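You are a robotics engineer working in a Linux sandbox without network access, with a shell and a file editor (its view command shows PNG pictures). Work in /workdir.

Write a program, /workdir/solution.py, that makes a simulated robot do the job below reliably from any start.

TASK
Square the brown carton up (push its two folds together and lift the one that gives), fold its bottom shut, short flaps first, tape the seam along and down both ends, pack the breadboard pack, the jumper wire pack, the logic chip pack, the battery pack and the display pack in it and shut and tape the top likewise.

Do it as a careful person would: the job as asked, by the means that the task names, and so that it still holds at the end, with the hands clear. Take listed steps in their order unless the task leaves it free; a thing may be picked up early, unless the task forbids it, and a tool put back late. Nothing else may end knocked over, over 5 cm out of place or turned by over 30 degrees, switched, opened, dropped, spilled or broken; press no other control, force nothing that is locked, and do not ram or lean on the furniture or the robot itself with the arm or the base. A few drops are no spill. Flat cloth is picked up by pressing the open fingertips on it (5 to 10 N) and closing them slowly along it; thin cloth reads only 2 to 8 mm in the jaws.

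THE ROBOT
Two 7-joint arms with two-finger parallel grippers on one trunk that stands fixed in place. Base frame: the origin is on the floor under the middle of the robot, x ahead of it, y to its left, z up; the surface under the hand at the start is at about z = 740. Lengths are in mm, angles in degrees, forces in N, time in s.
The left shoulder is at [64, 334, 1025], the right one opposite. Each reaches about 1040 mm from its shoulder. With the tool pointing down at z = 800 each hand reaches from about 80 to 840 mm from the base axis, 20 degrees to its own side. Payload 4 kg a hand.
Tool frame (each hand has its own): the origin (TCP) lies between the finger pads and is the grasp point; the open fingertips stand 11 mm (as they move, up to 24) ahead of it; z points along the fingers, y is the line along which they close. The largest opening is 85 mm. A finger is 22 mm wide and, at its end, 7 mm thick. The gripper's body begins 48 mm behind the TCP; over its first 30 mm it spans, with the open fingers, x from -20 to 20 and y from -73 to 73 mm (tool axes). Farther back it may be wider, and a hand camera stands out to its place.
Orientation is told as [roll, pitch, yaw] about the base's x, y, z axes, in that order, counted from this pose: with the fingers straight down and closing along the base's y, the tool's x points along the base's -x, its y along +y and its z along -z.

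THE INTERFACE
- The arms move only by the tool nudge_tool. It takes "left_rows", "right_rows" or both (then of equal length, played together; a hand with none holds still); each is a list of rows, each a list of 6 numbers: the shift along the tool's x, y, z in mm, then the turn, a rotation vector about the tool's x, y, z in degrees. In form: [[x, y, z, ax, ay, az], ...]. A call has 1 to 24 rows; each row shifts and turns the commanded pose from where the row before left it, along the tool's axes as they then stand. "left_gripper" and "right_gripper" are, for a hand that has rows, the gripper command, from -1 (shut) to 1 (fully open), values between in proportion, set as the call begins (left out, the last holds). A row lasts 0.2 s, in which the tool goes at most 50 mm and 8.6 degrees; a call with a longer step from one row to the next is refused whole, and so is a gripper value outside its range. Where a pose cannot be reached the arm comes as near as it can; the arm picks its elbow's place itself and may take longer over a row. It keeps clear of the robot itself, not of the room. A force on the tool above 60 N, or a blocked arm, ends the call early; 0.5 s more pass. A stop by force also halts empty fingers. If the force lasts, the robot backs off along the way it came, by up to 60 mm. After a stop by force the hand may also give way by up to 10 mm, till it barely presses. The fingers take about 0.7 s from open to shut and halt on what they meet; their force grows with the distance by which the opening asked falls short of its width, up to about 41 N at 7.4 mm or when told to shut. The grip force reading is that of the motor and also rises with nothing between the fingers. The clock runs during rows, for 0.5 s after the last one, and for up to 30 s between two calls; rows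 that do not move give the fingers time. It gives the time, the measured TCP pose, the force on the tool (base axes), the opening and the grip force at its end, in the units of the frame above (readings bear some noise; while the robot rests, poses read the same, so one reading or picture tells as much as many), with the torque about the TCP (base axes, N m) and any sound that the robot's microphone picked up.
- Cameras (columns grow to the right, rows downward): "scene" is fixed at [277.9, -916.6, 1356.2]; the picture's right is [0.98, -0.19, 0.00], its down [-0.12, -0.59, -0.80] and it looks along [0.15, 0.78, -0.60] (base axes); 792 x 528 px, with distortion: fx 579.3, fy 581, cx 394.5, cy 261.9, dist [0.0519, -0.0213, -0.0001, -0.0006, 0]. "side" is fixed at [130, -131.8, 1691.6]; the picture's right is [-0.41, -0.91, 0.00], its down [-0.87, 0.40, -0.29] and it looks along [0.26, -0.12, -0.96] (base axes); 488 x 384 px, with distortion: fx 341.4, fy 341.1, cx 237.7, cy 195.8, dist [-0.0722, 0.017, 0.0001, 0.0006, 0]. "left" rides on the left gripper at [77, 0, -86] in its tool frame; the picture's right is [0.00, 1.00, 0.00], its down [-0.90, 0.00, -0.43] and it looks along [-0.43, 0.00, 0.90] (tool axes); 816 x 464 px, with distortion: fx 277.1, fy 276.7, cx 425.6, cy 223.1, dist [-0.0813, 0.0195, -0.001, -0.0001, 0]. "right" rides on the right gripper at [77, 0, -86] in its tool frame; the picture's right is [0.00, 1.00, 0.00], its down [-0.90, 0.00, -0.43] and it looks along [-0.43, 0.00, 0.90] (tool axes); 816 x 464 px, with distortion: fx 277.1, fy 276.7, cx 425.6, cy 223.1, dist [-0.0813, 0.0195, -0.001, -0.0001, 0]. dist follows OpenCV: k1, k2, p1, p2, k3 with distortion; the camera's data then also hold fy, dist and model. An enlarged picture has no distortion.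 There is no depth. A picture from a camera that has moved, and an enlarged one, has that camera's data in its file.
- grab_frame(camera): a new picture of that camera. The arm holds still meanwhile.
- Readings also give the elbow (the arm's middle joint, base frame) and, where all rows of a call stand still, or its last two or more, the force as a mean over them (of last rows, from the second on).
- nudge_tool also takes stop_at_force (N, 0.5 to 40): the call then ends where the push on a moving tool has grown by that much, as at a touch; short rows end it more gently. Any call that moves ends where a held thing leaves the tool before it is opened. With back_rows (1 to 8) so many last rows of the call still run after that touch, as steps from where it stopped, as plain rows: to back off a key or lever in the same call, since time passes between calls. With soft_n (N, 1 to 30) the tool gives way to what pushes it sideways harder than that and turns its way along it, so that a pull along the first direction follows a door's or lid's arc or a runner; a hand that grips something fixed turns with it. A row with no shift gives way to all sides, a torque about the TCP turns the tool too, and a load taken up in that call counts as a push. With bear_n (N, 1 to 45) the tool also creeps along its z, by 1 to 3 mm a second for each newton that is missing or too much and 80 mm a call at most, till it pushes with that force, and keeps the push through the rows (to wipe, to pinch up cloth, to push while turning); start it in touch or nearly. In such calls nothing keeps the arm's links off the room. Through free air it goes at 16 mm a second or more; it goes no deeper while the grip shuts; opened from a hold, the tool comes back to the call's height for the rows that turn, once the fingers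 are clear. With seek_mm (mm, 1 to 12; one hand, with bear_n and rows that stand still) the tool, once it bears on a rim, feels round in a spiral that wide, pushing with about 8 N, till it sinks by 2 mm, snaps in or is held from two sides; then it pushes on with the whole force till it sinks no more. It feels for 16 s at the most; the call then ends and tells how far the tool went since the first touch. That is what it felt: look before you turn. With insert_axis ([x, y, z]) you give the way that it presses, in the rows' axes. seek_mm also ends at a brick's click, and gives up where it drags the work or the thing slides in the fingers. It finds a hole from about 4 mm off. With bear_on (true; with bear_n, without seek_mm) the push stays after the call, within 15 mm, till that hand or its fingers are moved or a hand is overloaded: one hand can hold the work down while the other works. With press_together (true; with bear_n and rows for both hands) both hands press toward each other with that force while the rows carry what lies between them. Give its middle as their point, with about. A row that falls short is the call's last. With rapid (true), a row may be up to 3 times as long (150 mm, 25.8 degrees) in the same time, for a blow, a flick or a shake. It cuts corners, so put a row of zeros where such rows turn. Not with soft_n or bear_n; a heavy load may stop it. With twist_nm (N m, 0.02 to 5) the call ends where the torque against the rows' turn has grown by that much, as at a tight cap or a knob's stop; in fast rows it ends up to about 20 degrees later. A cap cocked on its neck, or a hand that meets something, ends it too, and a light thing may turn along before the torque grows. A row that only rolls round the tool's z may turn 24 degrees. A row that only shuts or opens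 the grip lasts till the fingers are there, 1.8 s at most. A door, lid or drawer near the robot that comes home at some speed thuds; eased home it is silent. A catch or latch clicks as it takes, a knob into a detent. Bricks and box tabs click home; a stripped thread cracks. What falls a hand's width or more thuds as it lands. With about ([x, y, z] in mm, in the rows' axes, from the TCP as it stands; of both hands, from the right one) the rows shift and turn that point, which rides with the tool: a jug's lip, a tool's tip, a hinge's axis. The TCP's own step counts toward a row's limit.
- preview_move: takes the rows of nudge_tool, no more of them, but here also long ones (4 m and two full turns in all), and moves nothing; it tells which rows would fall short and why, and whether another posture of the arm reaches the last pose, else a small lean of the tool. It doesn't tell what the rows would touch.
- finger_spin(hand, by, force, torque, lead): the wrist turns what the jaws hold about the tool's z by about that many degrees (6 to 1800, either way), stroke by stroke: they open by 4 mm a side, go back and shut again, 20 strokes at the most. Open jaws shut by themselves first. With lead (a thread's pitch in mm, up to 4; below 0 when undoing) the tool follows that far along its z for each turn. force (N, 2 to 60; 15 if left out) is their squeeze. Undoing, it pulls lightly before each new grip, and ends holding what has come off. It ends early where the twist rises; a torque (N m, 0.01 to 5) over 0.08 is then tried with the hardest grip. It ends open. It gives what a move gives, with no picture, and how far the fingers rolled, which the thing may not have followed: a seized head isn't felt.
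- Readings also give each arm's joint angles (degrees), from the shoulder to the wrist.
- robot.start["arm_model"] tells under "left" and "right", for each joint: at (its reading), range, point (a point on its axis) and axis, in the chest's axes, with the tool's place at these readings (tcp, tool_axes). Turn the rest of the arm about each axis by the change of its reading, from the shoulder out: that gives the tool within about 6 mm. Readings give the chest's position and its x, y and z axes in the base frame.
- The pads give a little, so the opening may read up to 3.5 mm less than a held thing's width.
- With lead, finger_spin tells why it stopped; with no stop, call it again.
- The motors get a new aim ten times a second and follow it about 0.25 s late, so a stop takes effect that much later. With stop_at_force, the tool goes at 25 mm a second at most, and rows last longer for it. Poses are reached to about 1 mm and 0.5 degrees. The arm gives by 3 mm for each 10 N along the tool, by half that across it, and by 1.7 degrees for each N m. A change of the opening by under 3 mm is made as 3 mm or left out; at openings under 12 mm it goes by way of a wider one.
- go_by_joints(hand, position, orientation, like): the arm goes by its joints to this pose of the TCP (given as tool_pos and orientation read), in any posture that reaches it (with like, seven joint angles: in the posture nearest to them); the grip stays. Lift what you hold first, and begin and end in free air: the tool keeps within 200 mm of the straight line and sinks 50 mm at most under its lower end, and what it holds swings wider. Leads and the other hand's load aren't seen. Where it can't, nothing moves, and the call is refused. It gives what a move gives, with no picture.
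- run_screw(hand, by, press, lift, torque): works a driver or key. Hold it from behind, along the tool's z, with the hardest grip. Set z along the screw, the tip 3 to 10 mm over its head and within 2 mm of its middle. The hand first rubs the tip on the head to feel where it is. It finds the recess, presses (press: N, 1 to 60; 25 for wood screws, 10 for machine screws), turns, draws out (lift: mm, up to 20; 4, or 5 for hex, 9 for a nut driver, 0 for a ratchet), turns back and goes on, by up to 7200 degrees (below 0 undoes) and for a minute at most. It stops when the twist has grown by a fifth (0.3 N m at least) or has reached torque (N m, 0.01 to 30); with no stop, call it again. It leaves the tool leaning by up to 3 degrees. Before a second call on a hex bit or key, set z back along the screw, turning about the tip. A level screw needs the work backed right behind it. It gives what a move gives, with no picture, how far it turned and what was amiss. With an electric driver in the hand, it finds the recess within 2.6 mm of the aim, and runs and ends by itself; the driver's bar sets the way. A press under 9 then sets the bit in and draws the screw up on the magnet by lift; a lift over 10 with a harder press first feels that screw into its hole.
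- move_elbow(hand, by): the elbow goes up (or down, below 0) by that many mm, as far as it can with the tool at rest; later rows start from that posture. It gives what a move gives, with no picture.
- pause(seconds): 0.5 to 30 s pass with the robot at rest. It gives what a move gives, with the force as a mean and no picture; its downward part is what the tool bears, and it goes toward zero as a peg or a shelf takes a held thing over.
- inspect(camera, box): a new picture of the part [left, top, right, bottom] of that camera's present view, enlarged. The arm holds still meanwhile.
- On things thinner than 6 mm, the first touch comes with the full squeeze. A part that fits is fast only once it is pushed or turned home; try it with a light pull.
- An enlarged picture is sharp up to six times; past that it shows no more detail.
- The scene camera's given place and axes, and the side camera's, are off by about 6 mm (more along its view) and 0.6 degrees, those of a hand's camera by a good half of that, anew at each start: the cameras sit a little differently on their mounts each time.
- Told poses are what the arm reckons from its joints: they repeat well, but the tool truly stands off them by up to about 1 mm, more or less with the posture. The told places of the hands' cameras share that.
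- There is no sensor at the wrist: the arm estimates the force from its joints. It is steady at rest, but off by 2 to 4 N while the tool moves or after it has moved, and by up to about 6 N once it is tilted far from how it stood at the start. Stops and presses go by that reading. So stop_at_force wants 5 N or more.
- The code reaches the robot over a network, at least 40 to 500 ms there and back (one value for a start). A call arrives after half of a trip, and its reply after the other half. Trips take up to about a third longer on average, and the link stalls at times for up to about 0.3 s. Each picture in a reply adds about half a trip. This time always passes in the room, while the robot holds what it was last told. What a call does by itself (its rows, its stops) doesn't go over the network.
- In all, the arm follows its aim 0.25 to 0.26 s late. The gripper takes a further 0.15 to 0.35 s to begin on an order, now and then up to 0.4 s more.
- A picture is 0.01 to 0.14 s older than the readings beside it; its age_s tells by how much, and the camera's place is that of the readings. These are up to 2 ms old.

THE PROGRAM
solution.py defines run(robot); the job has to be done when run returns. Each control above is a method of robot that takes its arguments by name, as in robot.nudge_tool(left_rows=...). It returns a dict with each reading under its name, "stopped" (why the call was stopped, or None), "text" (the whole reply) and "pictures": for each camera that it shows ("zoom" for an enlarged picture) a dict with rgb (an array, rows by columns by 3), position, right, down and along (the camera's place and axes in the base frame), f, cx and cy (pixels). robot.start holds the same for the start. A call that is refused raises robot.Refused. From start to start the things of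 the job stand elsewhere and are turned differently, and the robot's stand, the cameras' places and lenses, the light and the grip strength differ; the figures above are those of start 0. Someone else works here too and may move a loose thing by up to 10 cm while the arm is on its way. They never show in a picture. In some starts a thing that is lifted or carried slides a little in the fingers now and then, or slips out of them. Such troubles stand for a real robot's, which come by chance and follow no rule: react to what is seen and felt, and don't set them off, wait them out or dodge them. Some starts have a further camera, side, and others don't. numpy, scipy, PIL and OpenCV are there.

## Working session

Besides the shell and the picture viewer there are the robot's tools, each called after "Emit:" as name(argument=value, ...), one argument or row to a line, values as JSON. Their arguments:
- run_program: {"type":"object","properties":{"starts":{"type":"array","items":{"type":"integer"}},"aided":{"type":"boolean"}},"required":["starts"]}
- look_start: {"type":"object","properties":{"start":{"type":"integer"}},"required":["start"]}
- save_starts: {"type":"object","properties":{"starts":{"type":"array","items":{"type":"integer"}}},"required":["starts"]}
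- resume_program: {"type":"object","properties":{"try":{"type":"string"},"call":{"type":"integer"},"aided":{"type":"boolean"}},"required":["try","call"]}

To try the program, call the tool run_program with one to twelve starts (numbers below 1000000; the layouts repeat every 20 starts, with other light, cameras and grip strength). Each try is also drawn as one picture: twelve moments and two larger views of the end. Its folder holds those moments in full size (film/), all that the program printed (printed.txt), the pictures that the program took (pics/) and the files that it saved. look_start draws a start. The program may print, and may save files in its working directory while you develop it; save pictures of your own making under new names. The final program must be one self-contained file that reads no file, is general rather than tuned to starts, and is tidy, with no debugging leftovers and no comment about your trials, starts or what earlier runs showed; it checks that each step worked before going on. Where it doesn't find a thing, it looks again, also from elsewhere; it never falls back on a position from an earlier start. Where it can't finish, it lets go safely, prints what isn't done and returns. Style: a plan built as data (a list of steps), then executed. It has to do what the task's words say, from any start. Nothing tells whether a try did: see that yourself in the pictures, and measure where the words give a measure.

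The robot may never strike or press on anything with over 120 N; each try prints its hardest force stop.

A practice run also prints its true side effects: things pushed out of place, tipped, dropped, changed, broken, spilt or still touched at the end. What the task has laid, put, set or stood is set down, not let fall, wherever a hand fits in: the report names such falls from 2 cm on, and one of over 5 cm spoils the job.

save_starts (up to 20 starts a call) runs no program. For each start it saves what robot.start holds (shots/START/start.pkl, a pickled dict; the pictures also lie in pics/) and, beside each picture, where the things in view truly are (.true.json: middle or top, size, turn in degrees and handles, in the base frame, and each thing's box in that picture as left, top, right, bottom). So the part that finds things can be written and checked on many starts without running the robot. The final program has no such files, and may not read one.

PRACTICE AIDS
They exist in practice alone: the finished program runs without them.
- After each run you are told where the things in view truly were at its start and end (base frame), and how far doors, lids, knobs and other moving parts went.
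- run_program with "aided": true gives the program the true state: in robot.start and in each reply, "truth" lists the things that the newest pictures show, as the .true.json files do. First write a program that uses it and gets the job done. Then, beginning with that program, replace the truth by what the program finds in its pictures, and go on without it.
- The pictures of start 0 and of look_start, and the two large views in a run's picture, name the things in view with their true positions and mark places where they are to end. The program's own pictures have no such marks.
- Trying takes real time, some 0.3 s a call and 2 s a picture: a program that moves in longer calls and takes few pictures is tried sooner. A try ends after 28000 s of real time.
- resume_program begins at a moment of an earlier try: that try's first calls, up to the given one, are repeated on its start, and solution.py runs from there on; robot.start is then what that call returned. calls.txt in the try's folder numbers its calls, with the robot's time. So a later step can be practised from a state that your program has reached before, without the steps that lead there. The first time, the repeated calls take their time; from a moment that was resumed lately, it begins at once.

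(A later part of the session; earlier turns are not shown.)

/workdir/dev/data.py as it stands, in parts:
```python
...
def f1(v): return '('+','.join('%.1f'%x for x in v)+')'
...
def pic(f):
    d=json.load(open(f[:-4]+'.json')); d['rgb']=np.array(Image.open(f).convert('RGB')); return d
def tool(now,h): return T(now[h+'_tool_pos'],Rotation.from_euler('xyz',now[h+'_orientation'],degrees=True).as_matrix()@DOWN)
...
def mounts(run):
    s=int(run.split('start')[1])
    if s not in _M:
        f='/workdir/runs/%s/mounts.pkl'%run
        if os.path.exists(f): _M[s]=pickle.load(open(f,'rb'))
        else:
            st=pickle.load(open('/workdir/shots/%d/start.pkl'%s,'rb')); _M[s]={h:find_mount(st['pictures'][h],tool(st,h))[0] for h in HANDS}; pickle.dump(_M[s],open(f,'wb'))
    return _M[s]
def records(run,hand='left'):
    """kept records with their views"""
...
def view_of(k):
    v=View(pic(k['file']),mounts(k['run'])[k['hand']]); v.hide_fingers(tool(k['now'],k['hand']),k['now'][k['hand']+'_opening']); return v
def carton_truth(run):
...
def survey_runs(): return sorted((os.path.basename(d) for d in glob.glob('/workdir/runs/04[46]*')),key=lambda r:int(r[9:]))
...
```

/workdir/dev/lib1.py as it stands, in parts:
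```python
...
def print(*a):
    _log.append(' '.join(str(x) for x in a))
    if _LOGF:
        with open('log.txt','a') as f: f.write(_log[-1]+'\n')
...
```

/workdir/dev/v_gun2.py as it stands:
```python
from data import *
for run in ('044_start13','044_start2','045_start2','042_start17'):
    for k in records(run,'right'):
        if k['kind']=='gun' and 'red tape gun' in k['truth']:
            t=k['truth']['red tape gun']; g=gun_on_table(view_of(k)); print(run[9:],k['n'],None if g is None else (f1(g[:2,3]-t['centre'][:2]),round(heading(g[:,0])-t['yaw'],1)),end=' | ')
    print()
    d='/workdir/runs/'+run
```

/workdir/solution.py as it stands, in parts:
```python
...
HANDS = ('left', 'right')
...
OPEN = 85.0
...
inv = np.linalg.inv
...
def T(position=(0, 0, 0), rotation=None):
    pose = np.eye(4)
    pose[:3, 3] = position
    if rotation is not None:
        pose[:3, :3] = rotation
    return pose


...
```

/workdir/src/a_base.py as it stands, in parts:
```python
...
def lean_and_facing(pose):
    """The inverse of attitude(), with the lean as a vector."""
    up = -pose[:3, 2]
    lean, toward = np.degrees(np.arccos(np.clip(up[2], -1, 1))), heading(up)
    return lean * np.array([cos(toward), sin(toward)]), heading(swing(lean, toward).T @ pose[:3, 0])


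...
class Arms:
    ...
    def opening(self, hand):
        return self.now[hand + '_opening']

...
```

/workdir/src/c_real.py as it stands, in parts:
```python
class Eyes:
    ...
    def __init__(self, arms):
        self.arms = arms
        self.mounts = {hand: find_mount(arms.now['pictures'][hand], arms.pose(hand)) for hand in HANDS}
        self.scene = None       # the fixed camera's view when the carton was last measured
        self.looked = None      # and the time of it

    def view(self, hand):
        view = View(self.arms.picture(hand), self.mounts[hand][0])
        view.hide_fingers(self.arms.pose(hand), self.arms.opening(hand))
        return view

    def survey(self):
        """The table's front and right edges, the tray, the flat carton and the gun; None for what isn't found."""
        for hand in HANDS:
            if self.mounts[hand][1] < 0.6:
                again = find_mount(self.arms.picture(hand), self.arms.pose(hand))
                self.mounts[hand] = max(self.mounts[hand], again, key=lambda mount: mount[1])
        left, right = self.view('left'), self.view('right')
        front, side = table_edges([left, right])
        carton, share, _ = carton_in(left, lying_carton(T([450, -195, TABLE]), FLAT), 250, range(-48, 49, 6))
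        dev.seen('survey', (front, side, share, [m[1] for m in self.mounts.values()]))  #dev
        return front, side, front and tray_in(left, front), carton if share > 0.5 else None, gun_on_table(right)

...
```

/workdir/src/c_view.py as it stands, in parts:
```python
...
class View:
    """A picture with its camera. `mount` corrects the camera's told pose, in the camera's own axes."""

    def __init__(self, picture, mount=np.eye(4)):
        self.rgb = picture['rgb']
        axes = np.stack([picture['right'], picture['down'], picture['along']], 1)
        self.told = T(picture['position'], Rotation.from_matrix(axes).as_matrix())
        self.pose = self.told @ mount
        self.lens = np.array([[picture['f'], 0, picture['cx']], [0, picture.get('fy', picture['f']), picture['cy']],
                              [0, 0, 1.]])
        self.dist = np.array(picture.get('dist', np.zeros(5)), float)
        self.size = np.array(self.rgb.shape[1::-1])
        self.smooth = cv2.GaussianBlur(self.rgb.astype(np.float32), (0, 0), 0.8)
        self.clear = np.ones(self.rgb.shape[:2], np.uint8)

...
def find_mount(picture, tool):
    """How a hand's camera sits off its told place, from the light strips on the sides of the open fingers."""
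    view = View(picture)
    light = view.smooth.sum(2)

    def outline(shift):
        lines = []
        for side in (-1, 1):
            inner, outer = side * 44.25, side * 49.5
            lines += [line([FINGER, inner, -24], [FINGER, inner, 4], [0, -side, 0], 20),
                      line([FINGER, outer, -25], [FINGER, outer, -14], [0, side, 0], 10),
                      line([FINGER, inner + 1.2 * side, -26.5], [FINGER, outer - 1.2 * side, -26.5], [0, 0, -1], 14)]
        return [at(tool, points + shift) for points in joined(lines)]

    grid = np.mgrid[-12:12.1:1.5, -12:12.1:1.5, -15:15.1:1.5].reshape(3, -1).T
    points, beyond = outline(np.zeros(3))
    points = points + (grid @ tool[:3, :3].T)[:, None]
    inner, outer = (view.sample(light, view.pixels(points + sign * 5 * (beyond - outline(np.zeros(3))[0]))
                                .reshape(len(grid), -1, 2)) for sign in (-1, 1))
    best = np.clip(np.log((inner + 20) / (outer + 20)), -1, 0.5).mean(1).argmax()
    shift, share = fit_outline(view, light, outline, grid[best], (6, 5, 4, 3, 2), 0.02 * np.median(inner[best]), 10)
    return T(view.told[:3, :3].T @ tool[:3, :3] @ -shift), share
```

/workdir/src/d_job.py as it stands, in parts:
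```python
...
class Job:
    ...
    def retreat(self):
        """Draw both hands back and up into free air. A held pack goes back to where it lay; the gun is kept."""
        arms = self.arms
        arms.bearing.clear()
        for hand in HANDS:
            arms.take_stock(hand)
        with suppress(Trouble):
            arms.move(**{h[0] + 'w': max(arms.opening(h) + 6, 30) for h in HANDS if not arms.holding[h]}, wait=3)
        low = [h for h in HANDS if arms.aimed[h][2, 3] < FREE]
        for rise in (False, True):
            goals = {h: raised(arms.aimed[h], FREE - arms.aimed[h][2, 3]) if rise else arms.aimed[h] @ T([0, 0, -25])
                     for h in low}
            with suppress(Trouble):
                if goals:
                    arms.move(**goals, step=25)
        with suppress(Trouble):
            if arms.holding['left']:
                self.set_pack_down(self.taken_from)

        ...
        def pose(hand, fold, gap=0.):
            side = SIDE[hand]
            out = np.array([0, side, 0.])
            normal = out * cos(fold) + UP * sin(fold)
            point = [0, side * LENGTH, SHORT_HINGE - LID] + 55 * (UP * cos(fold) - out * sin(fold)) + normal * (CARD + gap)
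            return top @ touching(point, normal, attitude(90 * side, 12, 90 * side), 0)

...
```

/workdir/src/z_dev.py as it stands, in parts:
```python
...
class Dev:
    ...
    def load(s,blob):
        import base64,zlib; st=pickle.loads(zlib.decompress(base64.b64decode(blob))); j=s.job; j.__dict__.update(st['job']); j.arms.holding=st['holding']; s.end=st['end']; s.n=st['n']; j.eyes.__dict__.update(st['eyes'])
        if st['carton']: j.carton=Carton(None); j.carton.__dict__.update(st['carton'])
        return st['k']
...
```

```bash
cd /workdir && cat > dev/v_mount.py <<'EOF'
from data import *
np.set_printoptions(precision=2)
for run in survey_runs():
    s=int(run[9:]); st=pickle.load(open('/workdir/shots/%d/start.pkl'%s,'rb')); o='%2d'%s
    for h in HANDS:
        a=find_mount(st['pictures'][h],tool(st,h)); k=[k for k in records(run,h) if k['kind']=='survey'][-1]; b=find_mount(pic(k['file']),tool(k['now'],h))
        o+='  %s %s %.2f diff %s %.2f'%(h[0],f1(a[0][:3,3]),a[1],f1(b[0][:3,3]-a[0][:3,3]),b[1])
    print(o)
EOF
./py dev/v_mount.py
```

```text
 0  l (1.2,0.3,6.9) 1.00 diff (-1.5,-2.5,-0.6) 1.00  r (2.3,0.2,-6.9) 1.00 diff (0.6,0.3,0.6) 0.85
 1  l (3.7,0.2,0.1) 1.00 diff (0.3,3.6,1.8) 0.99  r (1.5,-0.4,6.5) 0.84 diff (-1.0,0.6,1.2) 0.84
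 2  l (-0.1,-0.3,-0.8) 0.89 diff (1.9,1.3,-0.6) 0.99  r (2.9,2.9,-4.0) 1.00 diff (0.2,2.1,1.0) 1.00
 3  l (-0.7,-1.4,4.1) 0.85 diff (-2.3,-0.8,-0.3) 1.00  r (1.1,2.3,-1.8) 0.97 diff (-0.4,-1.2,-0.7) 0.86
 4  l (-0.4,-2.2,-2.6) 1.00 diff (1.3,-2.6,-1.1) 1.00  r (-0.7,2.2,3.8) 1.00 diff (1.0,-0.0,-0.1) 0.84
 5  l (0.2,-0.3,-3.7) 1.00 diff (2.3,1.3,0.8) 1.00  r (2.8,0.7,0.3) 1.00 diff (0.1,0.8,0.4) 1.00
 6  l (0.9,0.4,-4.0) 0.99 diff (-1.5,2.6,1.1) 0.99  r (4.1,-1.0,-0.4) 1.00 diff (-1.5,0.1,-0.2) 1.00
 7  l (0.2,-1.2,9.4) 0.97 diff (-0.6,1.3,0.5) 1.00  r (3.4,-0.5,-2.0) 0.99 diff (-0.7,0.3,-0.4) 1.00
 8  l (-4.9,-1.8,0.0) 1.00 diff (0.2,2.3,-0.1) 1.00  r (-1.5,-1.8,5.1) 1.00 diff (-1.1,0.7,1.4) 1.00
 9  l (1.1,0.8,3.6) 1.00 diff (-2.1,1.5,0.9) 1.00  r (1.7,1.3,-5.5) 1.00 diff (-1.2,0.2,-0.3) 1.00
10  l (6.1,2.6,4.1) 1.00 diff (-2.6,-0.5,-0.8) 0.88  r (-0.6,-0.9,3.6) 0.84 diff (-1.4,-0.1,0.1) 1.00
11  l (-4.6,-1.1,6.5) 0.88 diff (2.1,-0.6,-0.8) 0.84  r (-3.4,-2.2,-2.2) 1.00 diff (0.8,-0.4,-0.2) 1.00
12  l (3.9,2.8,2.7) 0.83 diff (0.7,-2.0,-0.7) 0.84  r (-3.4,3.5,-4.0) 1.00 diff (1.2,-0.2,-0.1) 1.00
13  l (-0.1,2.5,2.9) 1.00 diff (-1.3,-0.3,0.6) 1.00  r (2.0,2.4,3.0) 1.00 diff (0.1,-2.9,-1.5) 0.98
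14  l (-2.2,-1.6,-7.9) 1.00 diff (0.1,-0.5,-0.2) 1.00  r (0.1,-0.9,-4.7) 0.99 diff (0.6,-1.4,-0.6) 0.84
15  l (2.6,-2.3,-3.3) 1.00 diff (0.2,2.7,1.6) 1.00  r (-1.5,2.6,-1.9) 1.00 diff (-0.7,-1.1,-1.0) 0.99
16  l (-1.2,2.1,-7.0) 1.00 diff (3.0,0.1,-0.6) 1.00  r (-2.9,2.3,-5.4) 0.84 diff (0.6,0.7,0.7) 0.84
17  l (1.8,1.0,-3.5) 0.95 diff (-0.8,-2.8,-1.2) 1.00  r (5.9,4.6,7.1) 0.98 diff (0.4,-2.1,-0.6) 0.93
18  l (-1.2,-0.4,1.5) 1.00 diff (-2.0,2.2,0.6) 0.94  r (-1.9,-2.4,3.4) 1.00 diff (-1.5,-0.8,-0.2) 1.00
19  l (2.0,2.1,4.9) 0.89 diff (-2.3,-1.5,-0.2) 1.00  r (-0.4,2.7,-3.5) 0.95 diff (0.3,-1.5,-1.2) 0.85
```

```bash
cd /workdir && cat > /tmp/a.py <<'EOF'
from data import *
np.set_printoptions(precision=2)
for run in ('046_start1','044_start2','044_start13','046_start10'):
    s=int(run[9:]); st=pickle.load(open('/workdir/shots/%d/start.pkl'%s,'rb'))
    for h in HANDS:
        ks=[k for k in records(run,h) if k['now'][h+'_opening']>84][:5]
        for p,now in [(st['pictures'][h],st)]+[(pic(k['file']),k['now']) for k in ks]:
            t=tool(now,h); v=View(p); d=inv(t)@v.told; m,sh=find_mount(p,t); e=d@m
            print(run[9:],h[0],'told',f1(d[:3,3]),'rot',Rotation.from_matrix(d[:3,:3]).as_euler('xyz',degrees=True),'fit',f1(e[:3,3]),'%.2f'%sh,'facing %d'%lean_and_facing(t)[1])
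EOF
./py /tmp/a.py
```

```text
1 l told (75.4,0.3,-85.9) rot [-25.51  -0.01  90.02] fit (75.1,4.0,-85.9) 1.00 facing 180
1 l told (78.3,-0.2,-85.9) rot [-25.51   0.02  89.99] fit (74.0,3.8,-85.7) 0.99 facing 0
1 l told (78.4,0.4,-86.0) rot [-25.52  -0.03  89.99] fit (75.0,3.9,-85.8) 1.00 facing 0
1 r told (76.3,-0.4,-85.5) rot [-25.46  -0.03  90.02] fit (73.8,1.1,-79.4) 0.84 facing 180
1 r told (77.1,0.5,-85.8) rot [-25.45   0.02  90.02] fit (73.5,1.0,-78.8) 0.84 facing 0
2 l told (76.3,0.7,-86.1) rot [-25.45   0.02  89.89] fit (76.9,0.6,-86.7) 0.89 facing 180
2 l told (77.3,-1.0,-85.9) rot [-25.5   -0.04  89.91] fit (75.7,0.7,-86.7) 0.95 facing 0
2 l told (77.2,-1.0,-85.0) rot [-25.53  -0.01  89.94] fit (76.9,0.7,-86.7) 0.99 facing 0
2 l told (77.0,-0.5,-85.4) rot [-25.62  -0.04  89.96] fit (76.9,0.8,-86.8) 0.99 facing 0
2 l told (76.3,-0.7,-86.4) rot [-25.52   0.03  89.84] fit (76.8,0.5,-87.1) 1.00 facing -69
2 l told (76.4,-0.8,-86.4) rot [-25.51   0.01  89.9 ] fit (76.5,0.7,-87.1) 1.00 facing -70
2 r told (76.2,0.4,-85.7) rot [-25.42  -0.01  89.92] fit (75.3,3.3,-90.5) 1.00 facing 179
2 r told (77.3,-0.2,-85.4) rot [-25.52  -0.04  89.94] fit (74.8,3.3,-90.4) 1.00 facing 0
2 r told (76.9,0.1,-85.3) rot [-25.5    0.04  89.94] fit (73.7,3.2,-90.1) 1.00 facing 0
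13 l told (77.2,-0.9,-86.0) rot [-25.51   0.09  89.97] fit (73.7,-0.9,-84.4) 1.00 facing 180
13 l told (76.5,1.1,-85.8) rot [-25.58  -0.    90.03] fit (73.2,-0.7,-84.3) 0.99 facing 0
13 l told (76.2,0.7,-86.6) rot [-25.39   0.07  90.14] fit (72.7,-0.7,-84.4) 1.00 facing 0
13 l told (76.8,0.3,-86.7) rot [-25.5    0.06  89.96] fit (73.3,-0.9,-84.4) 0.98 facing 0
13 l told (77.3,0.9,-85.7) rot [-25.58   0.    89.98] fit (73.0,-0.8,-84.2) 1.00 facing -70
13 l told (77.1,0.8,-85.8) rot [-25.48   0.    89.94] fit (74.1,-0.9,-84.4) 1.00 facing -70
13 r told (77.2,-0.2,-85.6) rot [-25.49   0.07  89.98] fit (73.7,1.9,-83.9) 1.00 facing 179
13 r told (76.3,-0.0,-85.6) rot [-25.56  -0.04  90.06] fit (75.9,2.2,-84.2) 1.00 facing 0
13 r told (75.7,-0.2,-85.8) rot [-25.4   0.   90. ] fit (75.5,2.0,-84.3) 0.98 facing 0
10 l told (76.2,-1.4,-85.7) rot [-25.54  -0.01  90.  ] fit (72.1,4.7,-83.1) 1.00 facing 180
10 l told (77.1,1.3,-85.8) rot [-25.48   0.04  90.05] fit (73.8,4.8,-83.7) 0.88 facing 0
10 l told (77.5,1.9,-86.0) rot [-25.5   -0.03  90.06] fit (73.8,4.9,-84.5) 0.84 facing 0
10 r told (77.2,-0.5,-85.6) rot [-25.5    0.    90.03] fit (76.5,-1.1,-82.0) 0.84 facing 180
10 r told (76.4,0.8,-85.3) rot [-25.48  -0.03  90.03] fit (75.7,-1.1,-81.6) 1.00 facing 0
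```

```bash
cd /workdir && python3 - <<'EOF'
s=open('src/c_view.py').read()
s=s.replace('''    """A picture with its camera. `mount` corrects the camera's told pose, in the camera's own axes."""

    def __init__(self, picture, mount=np.eye(4)):''','''    """A picture with its camera, whose pose is the one told unless a better one is given."""

    def __init__(self, picture, pose=None):''')
s=s.replace('''        self.told = T(picture['position'], Rotation.from_matrix(axes).as_matrix())
        self.pose = self.told @ mount
''','''        self.pose = T(picture['position'], Rotation.from_matrix(axes).as_matrix()) if pose is None else pose
''')
s=s.replace('''"""How a hand's camera sits off its told place, from the light strips on the sides of the open fingers."""''','''"""A hand camera's pose in the tool's frame, from the light strips on the sides of the open fingers."""''')
s=s.replace("return T(view.told[:3, :3].T @ tool[:3, :3] @ -shift), share","return T(-shift) @ inv(tool) @ view.pose, share")
open('src/c_view.py','w').write(s)
s=open('src/c_real.py').read()
s=s.replace('''        self.mounts = {hand: find_mount(arms.now['pictures'][hand], arms.pose(hand)) for hand in HANDS}
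''','''        self.fitted = {hand: [] for hand in HANDS}      # each fit of a hand camera's place, and how well it fitted
        self.mounts = {}
        for hand in HANDS:
            if hand in arms.now.get('pictures', {}):  #dev
              self.calibrate(hand, arms.now['pictures'][hand])
''')
s=s.replace('''    def view(self, hand):
        view = View(self.arms.picture(hand), self.mounts[hand][0])
''','''    def calibrate(self, hand, picture):
        """Improve the camera's place on the hand by a picture of the open fingers."""
        self.fitted[hand].append(find_mount(picture, self.arms.pose(hand)))
        poses, shares = zip(*self.fitted[hand])
        place = np.average([pose[:3, 3] for pose in poses], 0, np.power(shares, 8) + 1e-9)
        self.mounts[hand] = T(place, poses[-1][:3, :3])

    def view(self, hand):
        picture = self.arms.picture(hand)
        if self.arms.opening(hand) > OPEN - 1 and len(self.fitted[hand]) < 5:
            self.calibrate(hand, picture)
        view = View(picture, self.arms.pose(hand) @ self.mounts[hand])
''')
s=s.replace('''        for hand in HANDS:
            if self.mounts[hand][1] < 0.6:
                again = find_mount(self.arms.picture(hand), self.arms.pose(hand))
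                self.mounts[hand] = max(self.mounts[hand], again, key=lambda mount: mount[1])
''','')
s=s.replace("[m[1] for m in self.mounts.values()]","[m[1] for h in HANDS for m in self.fitted[h]]")
s=s.replace('''        for hand in HANDS:
            if hand in arms.now.get('pictures', {}):  #dev
              self.calibrate(hand, arms.now['pictures'][hand])
''','''        for hand in HANDS:
            if arms.now['t'] > 1: continue  #dev
            self.calibrate(hand, arms.now['pictures'][hand])
''')
open('src/c_real.py','w').write(s)
s=open('dev/data.py').read()
s=s.replace("mounts.pkl","mounts2.pkl").replace("v=View(pic(k['file']),mounts(k['run'])[k['hand']])","v=View(pic(k['file']),tool(k['now'],k['hand'])@mounts(k['run'])[k['hand']])")
open('dev/data.py','w').write(s)
EOF
./py dev/v_gun2.py; ./py dev/v_hyp.py 20 | head -10;  ./py dev/v_pack.py 2>&1 | grep '^\['; ./py dev/v_carton.py | cut -c1-70
```

```text
13 12 ('(0.7,3.0)', -0.4) | 13 14 ('(0.7,2.8)', -0.3) | 13 27 ('(0.2,2.7)', -0.4) | 13 92 ('(0.6,3.6)', -0.1) | 13 94 ('(1.0,2.2)', -0.3) | 13 134 ('(-0.4,3.1)', -0.6) | 
2 12 ('(4.0,0.9)', -0.5) | 2 14 ('(4.2,0.7)', -0.5) | 2 27 ('(4.2,1.6)', -0.6) | 2 92 ('(4.2,1.9)', -0.5) | 2 94 ('(4.5,1.4)', -0.5) | 2 135 ('(3.9,1.5)', -1.4) | 
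2 293 ('(3.9,1.8)', -0.8) | 2 295 ('(3.7,1.5)', -1.0) | 2 336 ('(3.4,1.4)', -0.5) | 
17 76 ('(0.2,2.3)', -0.9) | 17 78 ('(-0.0,2.5)', -1.3) | 
0 0.79 0.96 (0.6,-1.5) 0.2 ('(3.7,1.7)', -0.3) | 1 0.77 0.97 (3.0,-2.1) -0.7 ('(1.1,2.5)', 0.7)
2 0.82 0.95 (-0.9,2.8) 0.0 ('(4.9,2.3)', -1.2) | 3 0.83 0.98 (-0.8,-1.9) 0.0 ('(0.7,3.2)', -0.6)
4 0.84 0.97 (-1.3,0.2) 0.7 ('(2.4,-0.1)', -0.3) | 5 0.83 0.97 (-1.6,-0.3) -0.0 ('(-0.5,0.3)', -0.9)
6 0.88 0.96 (-1.2,0.7) 0.2 ('(-0.3,0.7)', -0.4) | 7 0.88 0.96 (0.8,-2.1) 0.1 ('(0.6,0.7)', -0.6)
8 0.78 0.97 (-0.3,1.5) 0.1 ('(-2.5,2.9)', -1.9) | 9 0.80 0.97 (0.5,1.1) 0.0 ('(-1.0,0.3)', 0.4)
10 0.85 0.98 (1.4,-1.2) -0.0 ('(3.3,0.2)', -0.6) | 11 0.78 0.98 (0.0,-0.0) -0.6 ('(0.4,2.0)', -0.2)
12 0.85 0.98 (-1.7,-1.6) -1.0 ('(0.6,-0.7)', 0.5) | 13 0.72 0.96 (-1.0,1.4) 0.4 ('(-0.3,3.4)', -1.1)
14 0.81 0.98 (0.8,0.1) 0.5 ('(0.3,1.7)', -0.6) | 15 0.77 0.98 (-1.9,2.1) 0.8 ('(0.3,2.8)', -0.8)
16 0.74 0.97 (1.6,0.7) -0.1 ('(0.5,0.9)', 0.4) | 17 0.87 0.96 (0.7,0.6) 0.8 ('(-0.4,3.8)', -1.8)
18 0.92 0.97 (-0.8,0.4) 0.6 ('(0.5,1.9)', -0.3) | 19 0.75 0.97 (-3.1,0.6) 0.2 ('(2.1,1.4)', -0.8)
[-0.58  0.18  0.04  0.94  0.83] [0.85 0.86 0.36 0.09 0.07] 0.12975621223449707Traceback (most recent call last):
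  File "/workdir/dev/v_carton.py", line 11, in <module>
    t0=time.time(); f,sh=carton_in(v,c0); D=f.frame[:3,:3]@c.frame[:3,:3].T
                    ^^^^
ValueError: too many values to unpack (expected 2)
```

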